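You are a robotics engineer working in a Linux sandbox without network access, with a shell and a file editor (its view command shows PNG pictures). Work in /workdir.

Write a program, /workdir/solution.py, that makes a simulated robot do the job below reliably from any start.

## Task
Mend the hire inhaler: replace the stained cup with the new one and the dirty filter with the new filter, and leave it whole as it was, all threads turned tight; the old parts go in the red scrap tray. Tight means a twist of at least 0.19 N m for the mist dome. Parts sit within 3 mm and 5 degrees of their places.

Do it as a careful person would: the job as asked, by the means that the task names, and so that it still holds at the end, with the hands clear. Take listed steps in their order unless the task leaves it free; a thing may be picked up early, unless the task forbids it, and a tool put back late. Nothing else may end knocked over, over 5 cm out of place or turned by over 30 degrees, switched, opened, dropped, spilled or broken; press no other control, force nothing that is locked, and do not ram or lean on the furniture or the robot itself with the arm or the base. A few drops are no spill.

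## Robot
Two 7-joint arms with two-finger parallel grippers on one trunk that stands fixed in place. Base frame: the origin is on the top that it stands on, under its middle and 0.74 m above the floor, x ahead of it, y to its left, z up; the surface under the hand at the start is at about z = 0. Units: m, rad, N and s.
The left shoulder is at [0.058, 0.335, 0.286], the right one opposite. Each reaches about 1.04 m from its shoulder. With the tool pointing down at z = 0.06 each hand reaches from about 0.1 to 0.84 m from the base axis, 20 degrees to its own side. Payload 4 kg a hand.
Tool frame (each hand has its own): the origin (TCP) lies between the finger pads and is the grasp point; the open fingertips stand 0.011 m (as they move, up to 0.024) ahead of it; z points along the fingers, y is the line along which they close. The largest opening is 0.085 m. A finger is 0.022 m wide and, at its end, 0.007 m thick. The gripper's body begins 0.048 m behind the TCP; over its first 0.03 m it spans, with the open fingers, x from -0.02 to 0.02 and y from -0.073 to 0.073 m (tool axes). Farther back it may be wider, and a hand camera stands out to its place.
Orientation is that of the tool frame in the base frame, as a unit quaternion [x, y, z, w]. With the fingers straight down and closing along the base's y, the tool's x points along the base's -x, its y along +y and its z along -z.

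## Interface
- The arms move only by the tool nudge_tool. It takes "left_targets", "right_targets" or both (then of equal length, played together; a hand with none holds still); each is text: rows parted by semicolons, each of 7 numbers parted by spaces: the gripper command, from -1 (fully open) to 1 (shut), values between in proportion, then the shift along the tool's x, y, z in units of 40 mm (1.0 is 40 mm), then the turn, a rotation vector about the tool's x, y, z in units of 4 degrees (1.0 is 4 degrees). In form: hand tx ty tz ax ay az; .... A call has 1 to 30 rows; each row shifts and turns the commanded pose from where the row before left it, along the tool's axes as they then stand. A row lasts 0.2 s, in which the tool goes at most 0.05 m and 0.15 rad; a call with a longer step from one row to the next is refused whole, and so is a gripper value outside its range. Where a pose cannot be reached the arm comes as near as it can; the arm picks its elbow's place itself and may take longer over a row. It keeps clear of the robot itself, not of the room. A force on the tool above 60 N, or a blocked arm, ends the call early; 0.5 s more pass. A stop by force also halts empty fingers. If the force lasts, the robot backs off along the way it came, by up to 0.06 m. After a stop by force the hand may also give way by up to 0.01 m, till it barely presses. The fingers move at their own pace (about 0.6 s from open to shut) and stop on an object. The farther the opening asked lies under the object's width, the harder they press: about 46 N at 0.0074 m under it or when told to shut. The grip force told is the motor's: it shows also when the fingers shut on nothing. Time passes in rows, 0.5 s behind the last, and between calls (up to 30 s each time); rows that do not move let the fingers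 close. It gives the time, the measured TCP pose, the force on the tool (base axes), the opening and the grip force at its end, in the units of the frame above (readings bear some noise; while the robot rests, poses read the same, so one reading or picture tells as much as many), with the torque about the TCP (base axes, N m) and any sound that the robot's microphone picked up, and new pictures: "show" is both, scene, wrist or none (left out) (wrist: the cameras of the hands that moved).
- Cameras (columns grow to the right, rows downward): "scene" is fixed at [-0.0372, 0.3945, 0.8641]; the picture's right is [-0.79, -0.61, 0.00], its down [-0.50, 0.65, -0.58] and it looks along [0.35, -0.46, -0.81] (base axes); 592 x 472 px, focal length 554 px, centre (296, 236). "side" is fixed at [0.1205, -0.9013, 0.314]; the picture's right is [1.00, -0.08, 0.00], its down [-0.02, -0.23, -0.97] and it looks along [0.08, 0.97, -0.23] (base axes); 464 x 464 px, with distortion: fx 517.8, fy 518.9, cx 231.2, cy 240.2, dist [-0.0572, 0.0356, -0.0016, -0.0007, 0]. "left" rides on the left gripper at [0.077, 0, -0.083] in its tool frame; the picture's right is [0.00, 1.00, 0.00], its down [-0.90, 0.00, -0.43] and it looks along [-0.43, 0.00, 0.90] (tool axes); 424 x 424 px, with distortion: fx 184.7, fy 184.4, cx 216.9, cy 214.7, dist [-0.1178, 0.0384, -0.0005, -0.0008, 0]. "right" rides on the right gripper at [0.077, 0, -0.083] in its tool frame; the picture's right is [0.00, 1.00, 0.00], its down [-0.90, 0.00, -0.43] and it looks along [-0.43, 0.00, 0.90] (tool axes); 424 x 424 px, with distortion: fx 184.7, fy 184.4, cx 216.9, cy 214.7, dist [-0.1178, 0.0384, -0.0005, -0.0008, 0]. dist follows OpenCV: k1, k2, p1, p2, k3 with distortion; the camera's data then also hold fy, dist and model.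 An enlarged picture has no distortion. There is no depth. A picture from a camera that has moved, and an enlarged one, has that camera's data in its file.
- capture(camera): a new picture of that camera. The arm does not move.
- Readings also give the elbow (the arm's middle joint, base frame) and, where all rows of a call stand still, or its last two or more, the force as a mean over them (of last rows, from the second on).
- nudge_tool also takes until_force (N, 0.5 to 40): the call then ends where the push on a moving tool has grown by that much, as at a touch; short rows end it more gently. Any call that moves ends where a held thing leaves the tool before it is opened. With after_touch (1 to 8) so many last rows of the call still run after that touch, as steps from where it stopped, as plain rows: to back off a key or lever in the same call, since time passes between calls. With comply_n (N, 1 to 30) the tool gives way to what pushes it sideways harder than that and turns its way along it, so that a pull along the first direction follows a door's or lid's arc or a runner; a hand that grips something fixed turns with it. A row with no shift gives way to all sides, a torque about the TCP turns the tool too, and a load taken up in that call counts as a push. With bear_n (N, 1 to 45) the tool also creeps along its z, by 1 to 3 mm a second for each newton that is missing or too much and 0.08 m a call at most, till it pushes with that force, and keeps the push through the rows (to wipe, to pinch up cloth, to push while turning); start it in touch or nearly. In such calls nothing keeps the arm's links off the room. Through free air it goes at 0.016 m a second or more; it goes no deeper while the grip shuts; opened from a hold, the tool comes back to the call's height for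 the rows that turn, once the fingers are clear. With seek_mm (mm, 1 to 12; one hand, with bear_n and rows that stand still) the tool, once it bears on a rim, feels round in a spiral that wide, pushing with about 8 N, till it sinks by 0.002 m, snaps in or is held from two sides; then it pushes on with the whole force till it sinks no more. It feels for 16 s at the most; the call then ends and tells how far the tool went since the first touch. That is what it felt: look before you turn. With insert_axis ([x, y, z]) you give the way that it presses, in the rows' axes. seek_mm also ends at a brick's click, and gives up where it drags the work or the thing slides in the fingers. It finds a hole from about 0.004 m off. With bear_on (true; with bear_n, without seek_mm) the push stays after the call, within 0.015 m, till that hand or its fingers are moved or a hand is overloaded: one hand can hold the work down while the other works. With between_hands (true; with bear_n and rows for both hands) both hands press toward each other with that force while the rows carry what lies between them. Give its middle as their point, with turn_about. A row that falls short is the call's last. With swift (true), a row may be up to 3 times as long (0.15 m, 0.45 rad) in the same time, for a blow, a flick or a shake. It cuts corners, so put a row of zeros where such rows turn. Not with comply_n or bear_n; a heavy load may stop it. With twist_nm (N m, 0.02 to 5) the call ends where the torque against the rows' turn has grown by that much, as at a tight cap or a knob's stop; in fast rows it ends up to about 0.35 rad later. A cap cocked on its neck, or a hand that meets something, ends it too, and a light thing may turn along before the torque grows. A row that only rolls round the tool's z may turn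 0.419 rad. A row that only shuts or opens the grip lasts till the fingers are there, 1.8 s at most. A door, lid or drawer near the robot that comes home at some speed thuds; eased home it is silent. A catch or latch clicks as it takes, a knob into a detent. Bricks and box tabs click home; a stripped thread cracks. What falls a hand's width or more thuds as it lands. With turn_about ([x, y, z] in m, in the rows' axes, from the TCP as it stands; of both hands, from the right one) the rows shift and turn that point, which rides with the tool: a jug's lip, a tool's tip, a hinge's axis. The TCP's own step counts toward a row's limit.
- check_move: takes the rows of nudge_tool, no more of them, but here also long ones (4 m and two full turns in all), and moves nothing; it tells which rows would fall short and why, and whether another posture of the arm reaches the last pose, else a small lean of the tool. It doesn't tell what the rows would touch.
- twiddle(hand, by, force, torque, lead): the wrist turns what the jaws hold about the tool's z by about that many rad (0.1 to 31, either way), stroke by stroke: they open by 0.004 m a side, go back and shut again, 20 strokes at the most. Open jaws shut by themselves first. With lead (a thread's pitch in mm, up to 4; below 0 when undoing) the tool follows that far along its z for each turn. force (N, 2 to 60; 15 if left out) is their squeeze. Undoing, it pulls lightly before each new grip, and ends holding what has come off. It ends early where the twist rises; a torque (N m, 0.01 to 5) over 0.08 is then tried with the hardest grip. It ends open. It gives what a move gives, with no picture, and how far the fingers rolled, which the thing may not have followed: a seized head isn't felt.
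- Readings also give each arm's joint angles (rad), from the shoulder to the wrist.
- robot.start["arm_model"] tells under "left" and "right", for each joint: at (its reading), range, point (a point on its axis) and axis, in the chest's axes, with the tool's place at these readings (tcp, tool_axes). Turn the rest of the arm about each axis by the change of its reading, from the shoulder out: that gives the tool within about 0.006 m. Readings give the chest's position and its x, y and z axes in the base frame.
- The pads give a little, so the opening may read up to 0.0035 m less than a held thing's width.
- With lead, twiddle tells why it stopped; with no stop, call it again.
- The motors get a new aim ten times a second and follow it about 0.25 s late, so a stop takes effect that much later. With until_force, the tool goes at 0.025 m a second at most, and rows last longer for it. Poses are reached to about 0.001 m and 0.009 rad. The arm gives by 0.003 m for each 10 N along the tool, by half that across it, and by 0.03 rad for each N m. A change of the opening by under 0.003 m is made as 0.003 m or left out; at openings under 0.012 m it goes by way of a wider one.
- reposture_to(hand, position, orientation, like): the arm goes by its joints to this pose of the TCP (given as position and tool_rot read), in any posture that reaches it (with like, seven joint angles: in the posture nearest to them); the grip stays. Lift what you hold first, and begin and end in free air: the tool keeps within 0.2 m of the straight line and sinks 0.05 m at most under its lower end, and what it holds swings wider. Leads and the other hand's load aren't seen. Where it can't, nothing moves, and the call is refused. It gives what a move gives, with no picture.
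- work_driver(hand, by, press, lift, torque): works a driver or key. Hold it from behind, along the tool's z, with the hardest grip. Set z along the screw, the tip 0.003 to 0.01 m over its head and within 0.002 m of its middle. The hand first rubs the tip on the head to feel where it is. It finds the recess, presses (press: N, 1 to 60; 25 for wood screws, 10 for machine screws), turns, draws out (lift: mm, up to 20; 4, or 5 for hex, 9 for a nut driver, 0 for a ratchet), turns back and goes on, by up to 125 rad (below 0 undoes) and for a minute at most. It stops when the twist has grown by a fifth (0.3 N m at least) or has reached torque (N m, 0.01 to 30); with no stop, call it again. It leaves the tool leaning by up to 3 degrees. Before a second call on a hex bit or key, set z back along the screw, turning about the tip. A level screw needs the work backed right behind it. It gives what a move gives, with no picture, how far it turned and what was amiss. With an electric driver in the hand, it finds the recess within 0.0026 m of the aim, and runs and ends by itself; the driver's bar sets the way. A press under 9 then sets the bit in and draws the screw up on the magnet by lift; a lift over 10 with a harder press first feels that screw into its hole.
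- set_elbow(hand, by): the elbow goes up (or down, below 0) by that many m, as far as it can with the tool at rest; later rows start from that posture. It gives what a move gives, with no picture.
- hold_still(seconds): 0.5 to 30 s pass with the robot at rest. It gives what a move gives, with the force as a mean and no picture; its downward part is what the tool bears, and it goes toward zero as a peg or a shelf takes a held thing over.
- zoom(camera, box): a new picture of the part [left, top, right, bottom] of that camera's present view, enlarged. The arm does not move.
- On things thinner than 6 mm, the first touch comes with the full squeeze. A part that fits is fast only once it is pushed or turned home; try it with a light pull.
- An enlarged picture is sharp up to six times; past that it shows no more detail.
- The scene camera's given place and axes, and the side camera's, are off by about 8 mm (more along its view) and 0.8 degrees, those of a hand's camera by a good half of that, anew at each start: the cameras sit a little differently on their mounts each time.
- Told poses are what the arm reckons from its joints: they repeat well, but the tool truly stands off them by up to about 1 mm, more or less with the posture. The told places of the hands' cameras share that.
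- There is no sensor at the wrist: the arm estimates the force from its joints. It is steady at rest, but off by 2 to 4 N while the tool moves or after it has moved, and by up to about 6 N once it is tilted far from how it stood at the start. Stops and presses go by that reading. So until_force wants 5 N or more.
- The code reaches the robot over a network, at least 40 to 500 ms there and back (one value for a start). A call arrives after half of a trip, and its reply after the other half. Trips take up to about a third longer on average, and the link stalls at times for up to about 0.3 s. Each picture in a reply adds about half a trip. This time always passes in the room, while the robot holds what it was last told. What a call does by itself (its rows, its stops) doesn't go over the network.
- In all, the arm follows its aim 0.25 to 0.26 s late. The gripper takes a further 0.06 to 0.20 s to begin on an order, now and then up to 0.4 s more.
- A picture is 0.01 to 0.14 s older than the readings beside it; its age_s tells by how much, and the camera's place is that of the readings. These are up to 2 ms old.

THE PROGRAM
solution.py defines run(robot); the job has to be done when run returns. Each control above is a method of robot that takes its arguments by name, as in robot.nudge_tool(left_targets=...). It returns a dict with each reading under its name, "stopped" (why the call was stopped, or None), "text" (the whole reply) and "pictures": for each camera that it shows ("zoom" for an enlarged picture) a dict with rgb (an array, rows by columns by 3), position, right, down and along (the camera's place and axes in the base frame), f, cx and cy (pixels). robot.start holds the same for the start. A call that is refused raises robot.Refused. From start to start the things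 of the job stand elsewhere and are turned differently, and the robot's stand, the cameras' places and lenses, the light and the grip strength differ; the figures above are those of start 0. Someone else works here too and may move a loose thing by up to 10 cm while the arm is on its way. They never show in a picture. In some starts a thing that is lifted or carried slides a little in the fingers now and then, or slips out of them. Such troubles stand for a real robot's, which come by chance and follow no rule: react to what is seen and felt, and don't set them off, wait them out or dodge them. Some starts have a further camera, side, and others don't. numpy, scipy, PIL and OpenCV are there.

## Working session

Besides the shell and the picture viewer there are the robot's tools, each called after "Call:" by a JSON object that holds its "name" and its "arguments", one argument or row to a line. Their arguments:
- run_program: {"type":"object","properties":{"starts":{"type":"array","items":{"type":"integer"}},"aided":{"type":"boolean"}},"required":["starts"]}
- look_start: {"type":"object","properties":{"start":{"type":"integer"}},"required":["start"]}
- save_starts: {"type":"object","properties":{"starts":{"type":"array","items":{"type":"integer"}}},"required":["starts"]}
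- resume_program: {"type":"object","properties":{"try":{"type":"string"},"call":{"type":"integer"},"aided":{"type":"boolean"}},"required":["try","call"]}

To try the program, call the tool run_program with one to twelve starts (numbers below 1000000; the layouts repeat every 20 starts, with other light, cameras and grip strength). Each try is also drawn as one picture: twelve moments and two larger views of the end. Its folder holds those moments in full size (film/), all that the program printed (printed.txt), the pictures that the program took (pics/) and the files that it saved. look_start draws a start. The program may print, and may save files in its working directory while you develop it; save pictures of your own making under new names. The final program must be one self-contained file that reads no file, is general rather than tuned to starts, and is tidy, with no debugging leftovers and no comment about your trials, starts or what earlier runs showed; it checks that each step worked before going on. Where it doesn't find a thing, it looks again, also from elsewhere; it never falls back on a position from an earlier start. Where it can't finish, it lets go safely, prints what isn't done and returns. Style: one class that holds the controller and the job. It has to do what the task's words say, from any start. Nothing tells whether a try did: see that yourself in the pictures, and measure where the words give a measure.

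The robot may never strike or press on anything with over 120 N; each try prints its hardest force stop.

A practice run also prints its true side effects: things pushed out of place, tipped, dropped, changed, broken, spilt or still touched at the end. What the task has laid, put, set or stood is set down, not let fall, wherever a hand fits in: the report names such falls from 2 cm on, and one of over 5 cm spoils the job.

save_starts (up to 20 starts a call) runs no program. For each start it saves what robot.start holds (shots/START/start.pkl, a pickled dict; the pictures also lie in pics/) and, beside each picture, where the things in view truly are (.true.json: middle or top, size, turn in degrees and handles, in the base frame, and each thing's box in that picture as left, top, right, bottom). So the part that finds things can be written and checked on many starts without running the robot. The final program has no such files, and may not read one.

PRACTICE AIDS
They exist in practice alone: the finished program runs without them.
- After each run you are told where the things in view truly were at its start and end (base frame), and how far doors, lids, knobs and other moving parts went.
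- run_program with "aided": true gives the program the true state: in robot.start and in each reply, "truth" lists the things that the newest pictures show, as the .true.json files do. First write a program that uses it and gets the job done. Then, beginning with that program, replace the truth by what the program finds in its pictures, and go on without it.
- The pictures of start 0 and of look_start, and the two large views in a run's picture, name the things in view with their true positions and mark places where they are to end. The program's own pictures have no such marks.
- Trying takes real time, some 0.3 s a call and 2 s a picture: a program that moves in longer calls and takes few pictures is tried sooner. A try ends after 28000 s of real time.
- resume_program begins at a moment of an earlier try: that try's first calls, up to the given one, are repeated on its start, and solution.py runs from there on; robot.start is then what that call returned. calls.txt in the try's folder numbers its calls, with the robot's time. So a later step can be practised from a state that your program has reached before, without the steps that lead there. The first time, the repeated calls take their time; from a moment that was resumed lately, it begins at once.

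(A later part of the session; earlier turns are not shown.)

```bash
cd /workdir && cat dev/final.sh && sh dev/final.sh; wc -l solution.py; sed -n 1,520p solution.py
```

```text
#!/bin/bash
cd /workdir; cat src/*.py > solution.py; python3 dev/lint.py; python3 -c "import ast;ast.parse(open('solution.py').read())"; wc solution.py
unused run
 1614  9912 85163 solution.py
1614 solution.py
import re
from types import SimpleNamespace as Record

import cv2
import numpy as np
from scipy import ndimage
from scipy.optimize import least_squares
from scipy.spatial.transform import Rotation

HANDS = ("left", "right")
OTHER = {"left": "right", "right": "left"}
SIDE = {"left": 1.0, "right": -1.0}
UP = np.array([0.0, 0.0, 1.0])

# The robot's build.
SHOULDER = {hand: np.array([0.06, 0.33 * SIDE[hand], 0.286]) for hand in HANDS}
UPPER_ARM, FOREARM, WRIST_TO_TCP = 0.421, 0.314, 0.3095
WIDEST = 0.085
CAMERA_AT = np.array([0.077, 0.0, -0.083])
GIVE = 0.0003

# Changes of stance by which a route may leave its start or come to its end: plain lifts, then a spread of others.
DETOURS = np.vstack([np.outer([0, 0.02, 0.04, 0.06, 0.09, 0.12, 0.16, 0.2, 0.25], [0, 0, 0, 0, 1]),
                     np.random.default_rng(0).uniform([-0.15, -0.4, -0.6, -0.25, 0], [0.15, 0.4, 0.6, 0.25, 0.25], (70, 5))
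                     * np.linspace([0.3, 0.3, 0, 0, 1], 1, 70)])

# The inhaler's build. Its own x axis runs from the dome to the filter cap.
BODY_HALF = np.array([0.105, 0.065, 0.025])
BODY_TOP = 0.05
HOLD_AT = np.array([0.018, 0.005, BODY_TOP])
THREAD_LEAD, THREAD_ANGLE, TIGHT = 0.003 / (2 * np.pi), 3 * np.pi, 0.19
DOME_GRIP = np.array([0.0, 0.0, 0.041])
TRAY_HALF = np.array([0.075, 0.055, 0.014])
TRAY_FLOOR = 0.004
LEAFLET_HALF, LEAFLET_DEPTH = np.array([0.21, 0.15]), 0.193
LEAFLET_LEAN = np.radians(28.0)
CLUTTER_TOP = 0.265


def wrap(angle):
    return (angle + np.pi) % (2 * np.pi) - np.pi


def length(vectors):
    return np.linalg.norm(vectors, axis=-1)


def unit(vectors):
    return vectors / np.maximum(length(vectors), 1e-9)[..., None]


def dot(a, b):
    return np.sum(a * b, axis=-1)


def pairs(first, second):
    return [values.ravel() for values in np.meshgrid(first, second)]


def heading(yaw):
    return np.stack([np.cos(yaw), np.sin(yaw), np.zeros_like(yaw)], -1)


def to_local(frame, points):
    return (points - frame.at) @ Rotation.from_euler("z", frame.yaw).as_matrix()


def to_base(frame, points):
    return frame.at + points @ Rotation.from_euler("z", frame.yaw).as_matrix().T


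def tool_axes(yaw, lean):
    """Tool axes (as columns) with the camera on the side `yaw` and the wrist leaning to that side."""
    yaw, lean = np.broadcast_arrays(np.asarray(yaw, float), np.asarray(lean, float))
    sin, cos = np.sin(lean)[..., None], np.cos(lean)[..., None]
    x, z = cos * heading(yaw) - sin * UP, -sin * heading(yaw) - cos * UP
    return np.stack([x, np.cross(z, x), z], -1)


def yaw_and_lean(axes):
    yaw = np.arctan2(axes[0, 1], -axes[1, 1])
    return yaw, np.arctan2(-axes[:, 2] @ heading(yaw), -axes[2, 2])


def bearing_of(hand, point):
    return np.arctan2(point[..., 1] - SHOULDER[hand][1], point[..., 0] - SHOULDER[hand][0])


def rest_pose(hand):
    bearing = np.float64(0.55 * SIDE[hand])
    return SHOULDER[hand] * [1, 1, 0] + 0.42 * heading(bearing) + 0.34 * UP, tool_axes(bearing, 0.0)


def stance_of(hand, tcp, axes):
    """A pose as the wrist's distance and bearing from the shoulder, the hand's roll and lean, and the TCP's height."""
    wrist, (yaw, lean) = tcp - WRIST_TO_TCP * axes[:, 2], yaw_and_lean(axes)
    bearing = bearing_of(hand, wrist)
    return np.array([length((wrist - SHOULDER[hand])[:2]), bearing, wrap(yaw - bearing), lean, tcp[2]])


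def pose_of(hand, stances):
    out, bearing, roll, lean, height = np.moveaxis(stances, -1, 0)
    axes = tool_axes(bearing + roll, lean)
    tcps = SHOULDER[hand] + out[..., None] * heading(bearing) + WRIST_TO_TCP * axes[..., 2]
    tcps[..., 2] = height
    return tcps, axes


def tip_reach(opening):
    """How far the fingertips stand ahead of the TCP."""
    return np.interp(opening, [0.0, 0.017, 0.035, 0.055, 0.07, WIDEST], [0.024, 0.0243, 0.0232, 0.0202, 0.0164, 0.011])


def hand_balls(opening):
    """The hand as balls in the tool frame: rows of x, y, z and radius."""
    half, tip = opening / 2, tip_reach(opening)
    balls = [(0, 0, z, 0.042) for z in (-0.125, -0.15, -0.175, -0.2, -0.225)]
    balls += [(0, 0, z, 0.056) for z in (-0.27, -0.31)]
    balls += [(0.081, 0, -0.1, 0.022), (0.052, 0, -0.118, 0.014), (-0.042, 0, -0.095, 0.021), (-0.042, 0, -0.11, 0.021)]
    balls += [(0.06, y, -0.152, 0.021) for y in (-0.03, 0, 0.03)]
    balls += [(0, 0, -0.066, 0.018)]
    for side in (-1, 1):
        balls += [(0, side * 0.026, -0.08, 0.02), (0, side * (0.008 + half / 2), (tip - 0.115) / 2, 0.006)]
        balls += [(x, side * (half + 0.0035), tip - 0.0035, 0.0035) for x in (-0.008, 0, 0.008)]
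        balls += [(x, side * (half + 0.007), tip - back, 0.007) for x in (-0.005, 0.005) for back in (0.012, 0.022, 0.032)]
        low, high = np.array([half + 0.024, tip - 0.051]), np.array([0.054 + 0.25 * half, -0.062 - 0.6 * half])
        for y, z in ((half + 0.01, tip - 0.045), low, (low + high) / 2, high):
            balls += [(x, side * y, z, 0.01) for x in (-0.009, 0.009)]
    return np.array(balls)


def carried(balls, tcps, axes):
    """Where the middles of some balls are in each of many tool poses."""
    return tcps[:, None] + np.einsum("nij,bj->nbi", axes, balls[:, :3])


def elbow_up(hand, tcp, axes):
    """The arm's posture with the elbow on top, for one pose or many, and how much room its joints have left."""
    wrist = tcp - WRIST_TO_TCP * axes[..., 2]
    span = wrist - SHOULDER[hand]
    reach = np.clip(length(span), 0.12, UPPER_ARM + FOREARM - 1e-4)
    bearing = np.arctan2(span[..., 1], span[..., 0])
    shoulder = np.arctan2(length(span[..., :2]), span[..., 2]) - np.arccos(
        (UPPER_ARM ** 2 + reach ** 2 - FOREARM ** 2) / (2 * UPPER_ARM * reach))
    bend = np.arccos((reach ** 2 - UPPER_ARM ** 2 - FOREARM ** 2) / (2 * UPPER_ARM * FOREARM))
    out, across = heading(bearing), heading(bearing + np.pi / 2)
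    elbow = SHOULDER[hand] + UPPER_ARM * (np.sin(shoulder)[..., None] * out + np.cos(shoulder)[..., None] * UP)
    forearm = unit(wrist - elbow)
    hinge = unit(np.cross(forearm, axes[..., 2]))
    twist = np.arctan2(dot(np.cross(across, hinge), forearm), dot(across, hinge))
    flex = np.arccos(np.clip(dot(forearm, axes[..., 2]), -1, 1))
    roll = np.arctan2(-dot(hinge, axes[..., 0]), -dot(hinge, axes[..., 1]))
    side = SIDE[hand]
    joints = np.stack([-side * bearing, shoulder, 0 * bend, bend, side * twist, flex, side * roll], -1)
    room = np.min([(length(span) - 0.25) * 5, (0.728 - length(span)) * 5, 1.98 - flex, (2.85 - abs(roll)) / 2,
                   (1.9 - abs(twist)) / 2, 2.4 - abs(bearing)], axis=0)
    return Record(joints=joints, room=room, flex=flex, elbow=elbow, wrist=wrist)


def box_gap(points, half):
    beyond = np.abs(points) - half
    return length(np.maximum(beyond, 0)) + np.minimum(beyond.max(-1), 0)


def cylinder_gap(points, foot, axis, radius, low, high):
    along = (points - foot) @ axis
    out = length(points - foot - along[..., None] * axis)
    return box_gap(np.stack([out, along - (low + high) / 2], -1), np.array([radius, (high - low) / 2]))


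def rod_gap(points, start, end, radius):
    share = np.clip((points - start) @ (end - start) / dot(end - start, end - start), 0, 1)
    return length(points - start - share[..., None] * (end - start)) - radius


def trunk_gap(points):
    """Distance to the fixed parts of the robot: the post with its plate, and the feet of the arms."""
    gaps = [cylinder_gap(points, np.zeros(3), UP, 0.048, 0, 0.09),
            box_gap(points - [-0.022, 0, 0.099], np.array([0.098, 0.028, 0.01])),
            rod_gap(points, np.array([0, 0, 0.1]), np.array([-0.24, 0, 1.0]), 0.025)]
    return np.min(gaps + [cylinder_gap(points, SHOULDER[hand], UP, 0.052, -0.3, 0.0) for hand in HANDS], axis=0)


def leaflet_gap(points):
    """Distance to the leaflet on its stand, in a frame at the middle of its lower edge."""
    side, back, up = np.moveaxis(points, -1, 0)
    before = up * np.sin(LEAFLET_LEAN) - back * np.cos(LEAFLET_LEAN)
    profile = np.max([before, up - CLUTTER_TOP, back - LEAFLET_DEPTH], axis=0)
    beside = abs(side) - LEAFLET_HALF[0]
    return np.where(beside > 0, np.hypot(beside, np.maximum(profile, 0)), np.maximum(profile, beside))


def arm_gap(points, hand, tcp, axes, elbow):
    wrist = tcp - WRIST_TO_TCP * axes[:, 2]
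    return np.min([rod_gap(points, SHOULDER[hand], elbow, 0.075), rod_gap(points, elbow, wrist, 0.07),
                   rod_gap(points, wrist, tcp - 0.07 * axes[:, 2], 0.1)], axis=0)


DOME, CAP, OLD_CUP, NEW_CUP, OLD_FILTER, NEW_FILTER, WELL, SOCKET = (
    "mist dome", "filter cap", "stained cup", "new cup", "dirty filter", "new filter", "cup's well", "filter's socket")
FILTERS = OLD_FILTER, NEW_FILTER

# The round things, measured from the foot along the axis. Solids: radius, lowest and highest level.
# Rings: radius, level, whether seen from the side, and from which end they are seen. Tips: the level of the fingertips
# in the usual grip. Stations: levels for other grips. Squeeze: how far under its width the jaws are asked to shut.
# Sits: the foot's height in its seat. Proud: how much higher it may rest there at first. Mouth: where it enters.
# Bore: 1 or -1 if nothing but the opening at its top or its foot tells the ends apart.
CUP = dict(radius=0.018, height=0.038, solids=[(0.0177, 0, 0.038)],
           rings=[(0.0178, 0.038, 1, 1), (0.0162, 0.038, 0, 1), (0.0174, 0.0025, 1, -1)],
           tips=0.0245, stations=(0.019, 0.029, 0.009), squeeze=0.005, seat=WELL, sits=0.052, proud=0.003, mouth=0.074, bore=1)
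FILTER = dict(radius=0.0085, height=0.028, solids=[(0.0085, 0, 0.028)], rings=[(0.0085, 0.028, 1, 1), (0.0085, 0, 1, -1)],
              tips=0.0145, stations=(0.015, 0.023, 0.005, 0.031, -0.003), squeeze=0.008,
              seat=SOCKET, sits=0.052, proud=0.003, mouth=0.064, bore=0)
BUILD = {
    DOME: Record(radius=0.0285, height=0.084, solids=[(0.028, 0, 0.044), (0.0129, 0.044, 0.084)],
                 rings=[(0.0144, 0.084, 1, 1), (0.0108, 0.0845, 0, 1), (0.0128, 0.045, 1, 0), (0.028, 0.016, 1, 0), (0.0285, 0.001, 1, -1)],
                 tips=0.020, stations=(0.024, 0.01, 0.066, 0.076), squeeze=WIDEST,
                 seat=WELL, sits=0.062, proud=0.008, mouth=0.09, bore=0, colour="blue"),
    CAP: Record(radius=0.017, height=0.031, solids=[(0.017, 0, 0.031)],
                rings=[(0.0168, 0.031, 1, 1), (0.0168, 0, 1, -1), (0.014, 0, 0, -1)],
                tips=0.005, stations=(0.016, 0.025, 0.006), squeeze=WIDEST,
                seat=SOCKET, sits=0.055, proud=0.004, mouth=0.08, bore=-1, colour="blue"),
    OLD_CUP: Record(**CUP, colour="brown"), NEW_CUP: Record(**CUP, colour="green"),
    OLD_FILTER: Record(**FILTER, colour="dark"), NEW_FILTER: Record(**FILTER, colour="white"),
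    WELL: Record(at=np.array([-0.045, 0.005, 0]), radius=0.03, height=0.074, solids=[(0.0298, 0.05, 0.062), (0.0245, 0.062, 0.074)],
                 rings=[(0.0298, 0.0625, 1, 1), (0.024, 0.075, 1, 1), (0.0187, 0.072, 0, 1)]),
    SOCKET: Record(at=np.array([0.06, 0.005, 0]), radius=0.019, height=0.064, solids=[(0.0188, 0.05, 0.055), (0.0135, 0.055, 0.064)],
                   rings=[(0.019, 0.055, 1, 1), (0.0135, 0.062, 1, 1), (0.012, 0.064, 1, 1), (0.0101, 0.064, 0, 1)]),
}
DOME_TILT = np.radians(106.0)
YAWS = np.radians(np.arange(-180.0, 180.0, 10.0))


def rim(axis, count):
    """Unit vectors all round an axis."""
    first = unit(np.cross(axis, [1.0, 0, 0] if abs(axis[0]) < 0.8 else [0, 1.0, 0]))
    angles = np.linspace(0, 2 * np.pi, count, endpoint=False)[:, None]
    return np.cos(angles) * first + np.sin(angles) * np.cross(axis, first)


def middle(part):
    return part.foot + BUILD[part.name].solids[0][2] / 2 * part.axis


def top_of(part):
    return part.foot + BUILD[part.name].height * part.axis


def standing(name, foot):
    return Record(name=name, foot=foot, axis=UP)


def upright(part):
    return part.axis[2] > np.cos(0.2)


def girth(name):
    return 2 * BUILD[name].radius


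def roomy(width):
    """The opening with which the jaws pass round something of that width."""
    return width + 0.013


def part_gap(points, part):
    return np.min([cylinder_gap(points, part.foot, part.axis, *solid) for solid in BUILD[part.name].solids], axis=0)


def in_tool(part, tcp, axes, width):
    """A part's pose in the tool frame, once the jaws have centred it and set it square."""
    axis = part.axis @ axes
    axis = unit(axis * ([0, 1, 0] if abs(axis[1]) > 0.7 else [1, 0, 1]))
    centre = (middle(part) - tcp) @ axes * [1, 0, 1]
    return Record(name=part.name, foot=centre - length(middle(part) - part.foot) * axis, axis=axis, width=width)


def in_room(load, tcp, axes):
    return Record(name=load.name, foot=tcp + axes @ load.foot, axis=axes @ load.axis)


def load_balls(load):
    """Points on a held part, as balls without a radius."""
    points = [load.foot + height * load.axis + radius * rim(load.axis, 12)
              for radius, *heights in BUILD[load.name].solids for height in heights]
    return np.pad(np.vstack(points + [load.foot]), ((0, 0), (0, 1)))


def resting_on(name, points, axes):
    """A part with its centre over a point and its lowest edge level with that, in one pose or many."""
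    build = BUILD[name]
    hang = np.max([radius * length(axes[..., :2]) - level * axes[..., 2] for radius, *levels in build.solids for level in levels], axis=0)
    return Record(name=name, foot=points - build.height / 2 * axes * [1, 1, 0] + hang[..., None] * UP, axis=axes)


def grip_poses(lowest, width, yaws, leans, cost=0.0, aside=0.0):
    """Tool poses in which the fingers, shut on something of that width, reach down to a point or a little aside of it."""
    yaws, leans = pairs(yaws, leans)
    axes = tool_axes(yaws, leans)
    pads = lowest + aside * heading(yaws) + (0.009 * abs(np.sin(leans)) + 0.007 * np.cos(leans))[:, None] * UP
    return Record(tcps=pads - (tip_reach(width) - 0.007) * axes[:, :, 2], axes=axes, width=width, costs=cost + 200 * abs(aside) + 0 * leans)


def yaws_along(part):
    """The hand's yaws at which the jaws close across a part's axis."""
    return YAWS if abs(part.axis[2]) > np.cos(0.2) else np.arctan2(part.axis[1], part.axis[0]) + np.array([0, np.pi])


def usual_grips(part):
    """The kind of poses that hold an upright part by its upper end, as its seat needs."""
    leans = [0.0] if part.name == DOME else np.radians(np.arange(-15.0, 16.0, 5.0))
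    return [grip_poses(part.foot + BUILD[part.name].tips * part.axis, girth(part.name), YAWS, leans)]


def other_grips(part):
    """Kinds of poses that hold a part however it lies: across its axis at several stations, or by its two ends."""
    build, leans, kinds = BUILD[part.name], np.radians(np.arange(-60.0, 61.0, 7.5)), []
    for rank, station in enumerate(build.stations):
        radius = [radius for radius, low, _ in build.solids if low <= max(station, 0)][-1]
        for depth, cost in ((min(0.011, radius - 0.002), rank), (0.005, rank + 1.5)):
            kinds.append(grip_poses(part.foot + station * part.axis - depth * UP, 2 * radius, yaws_along(part), leans, cost))
    if abs(part.axis[2]) > np.cos(0.2):
        kinds += [grip_poses(middle(part), girth(part.name), YAWS, leans, 1, aside) for aside in (-0.007, 0.007)]
    if abs(part.axis[2]) < 0.15 and part.name != DOME:
        lowest = middle(part) - (build.radius - 0.002) * UP
        kinds += [grip_poses(lowest, build.height, yaws_along(part) + np.pi / 2, leans, 2, aside) for aside in (0, -0.007, 0.007)]
    for kind in kinds:
        balls = hand_balls(roomy(kind.width))
        kind.costs[(part_gap(carried(balls, kind.tcps, kind.axes), part) < balls[:, 3] + 0.002).any(1)] = np.inf
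    return kinds


def straddles(part):
    """Kinds of poses in which the fingertips, a little apart, rest on top of a part."""
    top, leans = np.append(middle(part)[:2], load_balls(part)[:, 2].max() - 0.002), np.radians(np.arange(-45.0, 46.0, 7.5))
    return [grip_poses(top, 0.35 * girth(part.name) - roomy(0), yaws_along(part), leans, 0, aside) for aside in (0, -0.007, 0.007, -0.014, 0.014)]


def placings(load, point):
    """Tool poses that rest a held part on a point: on its foot, its side or its head, as the wrist allows."""
    tilts = [0, DOME_TILT, -DOME_TILT] if load.name == DOME else np.pi / 2 * np.arange(4)
    leans = wrap(np.arctan2(-load.axis[0], -load.axis[2]) + np.array(tilts))
    axes = tool_axes(*pairs(YAWS, leans[abs(leans) <= max(1.1, abs(leans).min())]))
    hang = (axes[:, 2] @ load_balls(load)[:, :3].T).min(1)
    return point - (axes @ middle(load)) * [1, 1, 0] - hang[:, None] * UP, axes


def paced(tcps, axes, most=None):
    """Spaces the poses of a route anew, one for each row, with an easy start and end."""
    turns = Rotation.from_matrix(axes)
    steps = turns[:-1].inv() * turns[1:]
    clock = np.append(0, np.cumsum(np.maximum(length(np.diff(tcps, axis=0)) / 0.03, steps.magnitude() / 0.13) + 1e-6))
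    ease = min(1.0, clock[-1] / 2)
    clock = clock + np.minimum(clock, ease) + np.maximum(clock - clock[-1] + ease, 0)
    count = min(int(clock[-1]) + 1, most or np.inf)
    places = np.interp(np.linspace(0, clock[-1], count + 1)[1:], clock, np.arange(len(clock)))
    before = np.minimum(places.astype(int), len(clock) - 2)
    shares = (places - before)[:, None]
    return (tcps[before] + shares * (tcps[before + 1] - tcps[before]),
            (turns[before] * Rotation.from_rotvec(shares * steps[before].as_rotvec())).as_matrix())


def project(view, points):
    """Picture coordinates of points, with the middle of the first pixel at (0, 0)."""
    local = (points - view.position) @ view.axes
    x, y = np.moveaxis(local[..., :2] / np.maximum(local[..., 2:], 0.01), -1, 0)
    k1, k2, p1, p2, k3 = view.dist
    square = np.minimum(x * x + y * y, 4.0)
    scale = 1 + square * (k1 + square * (k2 + square * k3))
    bent = [x * scale + 2 * p1 * x * y + p2 * (square + 2 * x * x), y * scale + p1 * (square + 2 * y * y) + 2 * p2 * x * y]
    return view.centre + view.focal * np.stack(bent, -1) - 0.5


def remount(view, error):
    """Puts a view's camera off its told place by a shift and a turn, both in its own axes."""
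    position, axes = view.told
    view.position, view.axes = position + axes @ error[:3], axes @ Rotation.from_rotvec(error[3:]).as_matrix()
    return view


def edge_field(rgb):
    """Each pixel's edge as a vector at twice the angle of its normal, and near unit length where the edge is clear."""
    image = cv2.GaussianBlur(np.log(rgb.astype(np.float32) + 20), (0, 0), 1.2)
    grey = image.mean(-1, keepdims=True)
    down, right = np.gradient(np.dstack([grey, 1.5 * (image - grey)]), axis=(0, 1))
    field = ((right + 1j * down) ** 2).sum(-1)
    field *= (abs(field) / 0.02 ** 2) ** 0.15 / (abs(field) + 0.004 ** 2)
    return np.dstack([field.real, field.imag]).astype(np.float32)


def sample(image, pixels):
    """An image's values at picture coordinates, and 0 outside it."""
    grid = pixels.reshape(-1, pixels.shape[-2], 2).astype(np.float32)
    return cv2.remap(image, grid, None, cv2.INTER_LINEAR).reshape(pixels.shape[:-1] + image.shape[2:])


def outline(build, feet, axes, eye):
    """Short strokes along the edges of a round thing in many poses: their middles, and their spans (0 if hidden)."""
    along = dot(eye - feet, axes)[:, None]
    toward = eye - feet - along * axes
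    away, toward = length(toward)[:, None], unit(toward)[:, None]
    feet, axes, across = feet[:, None], axes[:, None], np.cross(axes[:, None], toward)
    angles = np.linspace(-np.pi, np.pi, 40, endpoint=False)[:, None]
    middles, spans = [], []
    for radius, level, side, end in build.rings:
        seen = (side * (away * np.cos(angles.T) - radius) > 0) | (end * (along - level) > 0)
        middles.append(feet + level * axes + radius * (np.cos(angles) * toward + np.sin(angles) * across))
        spans.append(seen[..., None] * 2 * np.pi * radius / len(angles) * (np.cos(angles) * across - np.sin(angles) * toward))
    for radius, low, high in build.solids:
        cos = np.minimum(radius / away, 1)[..., None]
        for side in (-1, 1):
            middles.append(feet + np.linspace(low, high, 17)[1::2, None] * axes + radius * (cos * toward + side * np.sqrt(1 - cos ** 2) * across))
            spans.append(np.repeat((cos < 1) * (high - low) / 8 * axes, 8, axis=1))
    return np.concatenate(middles, 1), np.concatenate(spans, 1)


def edge_match(view, field, build, feet, axes):
    """For each pose of a round thing, the share of its outline that runs along edges of the picture."""
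    middles, spans = outline(build, feet, axes, view.position)
    pixels = project(view, middles)
    right, down = np.moveaxis(project(view, middles + 0.01 * spans) - pixels, -1, 0)
    sizes = np.hypot(right, down) + 1e-9
    normals = np.stack([down ** 2 - right ** 2, -2 * right * down], -1) / sizes[..., None]
    return dot(sample(field, pixels), normals).sum(1) / sizes.sum(1)


def fit(views, guess, reach, swing=0.0, slides=(1, 1, 1), turns=(1, 1, 1), decoy=np.inf):
    """The pose near one guess or many that suits the views best, found by sliding along and turning about the given axes.

    Poses count for less over the decoy, a place where the rings of something else could pass for the thing's own.
    """
    build, chance = BUILD[guess.name], np.random.default_rng(0)
    fields = [edge_field(view.rgb) for view in views]
    axes = np.atleast_2d(guess.axis)
    centres = guess.foot + build.height / 2 * axes
    count, turning = max(2400, len(axes)), swing > 0
    for blur in np.geomspace(0.0016, 0.0001, 9):
        centres, axes = (np.repeat(values, count // len(values), axis=0) for values in (centres, axes))
        centres = centres + chance.uniform(-reach, reach, centres.shape) * slides
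        axes = Rotation.from_rotvec(chance.uniform(-swing, swing, axes.shape) * turns).apply(axes)
        feet, matches = centres - build.height / 2 * axes, -0.25 * (length((centres - decoy)[:, :2]) < 0.025)
        for view, field in zip(views, fields):
            field = cv2.GaussianBlur(field, (0, 0), blur * view.focal[0] / length(centres[0] - view.position))
            for some in np.array_split(np.arange(len(axes)), len(axes) // 600 + 1):
                matches[some] += edge_match(view, field, build, feet[some], axes[some]) / len(views)
        count = max(count // 4, 600)
        best = np.argsort(-matches)[:count // 20]
        centres, axes = centres[best], axes[best]
        reach, swing = 1.5 * blur, turning * 3 * blur / build.height
    return Record(name=guess.name, foot=feet[best[0]], axis=axes[0], match=matches[best[0]])


def end_for_end(views, part, decoy):
    """The best fit of a part the other way round."""
    return fit(views, Record(name=part.name, foot=top_of(part), axis=-part.axis), 0.002, 0.03, decoy=decoy)


def mount_error(sightings, tops):
    """The camera's error that makes sightings (view, index, pixel) of some tops agree, their places, and the misses left."""
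    def misses(unknown):
        places = np.column_stack([unknown[6:].reshape(-1, 2), tops[:, 2]])
        return np.array([(project(remount(view, unknown[:6]), places[index]) - pixel) * length(places[index] - view.position) / view.focal
                         for view, index, pixel in sightings])

    best = least_squares(lambda unknown: np.append(misses(unknown) / 0.0004, unknown[:6] / np.repeat([0.005, 0.008], 3)),
                         np.append(np.zeros(6), tops[:, :2]), loss="soft_l1", x_scale=0.001).x
    return best[:6], best[6:].reshape(-1, 2), length(misses(best))


# Colours: how far the logarithms of red to green, blue to green and brightness lie from the table's, and their spreads.
COLOURS = {"table": [(0, 0, -0.1), (0.04, 0.04, 1.0)], "white": [(-0.075, 0.145, 0.2), (0.06, 0.07, 0.6)],
           "dark": [(-0.06, 0.12, -0.75), (0.09, 0.09, 0.45)], "blue": [(-0.48, 0.42, -0.2), (0.27, 0.2, 1.5)],
           "red": [(0.72, 0.1, -0.1), (0.35, 0.18, 1.5)], "green": [(-0.6, -0.22, -0.7), (0.4, 0.28, 1.5)],
           "brown": [(0.15, -0.28, -0.8), (0.16, 0.2, 1.5)]}


def lattice(*values):
    return np.stack(np.meshgrid(*values, indexing="ij"), -1)


CELL = 0.01
ROOM = lattice(np.arange(-0.14, 0.81, CELL), np.arange(-0.65, 0.66, CELL), np.arange(0.005, 0.28, CELL))


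def in_cells(volume, points):
    """The values, between the room's cells, at some points."""
    return ndimage.map_coordinates(volume, np.moveaxis(points - ROOM[0, 0, 0], -1, 0) / CELL, order=1, mode="nearest")


def tints(rgb):
    red, green, blue = logs = np.log(cv2.GaussianBlur(rgb.astype(np.float32), (0, 0), 0.8) + 4).transpose(2, 0, 1)
    return np.dstack([red - green, blue - green, logs.max(0) - np.percentile(logs.max(0), 68)])


def table_tint(views):
    """The colour that prevails on the table before the robot."""
    spots = lattice(np.arange(0.0, 0.45, 0.01), np.arange(-0.45, 0.45, 0.01), [0.0]).reshape(-1, 3)
    seen = np.vstack([sample(tints(view.rgb), project(view, spots)) for view in views])
    seen = seen[seen.any(1) & (seen[:, 2] > -0.6)] * [1, 1, 0]
    return np.median(seen[length(seen - np.median(seen, axis=0)) < 0.06], axis=0)


def likeness(view, colour):
    centre, spread = COLOURS[colour]
    return np.exp(-length((tints(view.rgb) - view.table - centre) / spread) ** 4).astype(np.float32)


def votes(views, colour, points):
    """For each point, the share of the views that show a colour there, of those in which no finger hides it."""
    ayes, voters = 0.0, 0.06 * len(views)
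    for view in views:
        free = ndimage.minimum_filter(tints(view.rgb)[..., 2], 9) > -1.1
        free[:max(int(project(view, view.tcp + view.tool @ [0.015, 0, 0.026])[1]), 0)] = True
        seen = sample(np.dstack([likeness(view, colour) * free, free]), project(view, points))
        ayes, voters = ayes + seen[..., 0], voters + seen[..., 1]
    return ayes / voters


def border(half_x, half_y, level):
    """Points along the sides of a level rectangle."""
```

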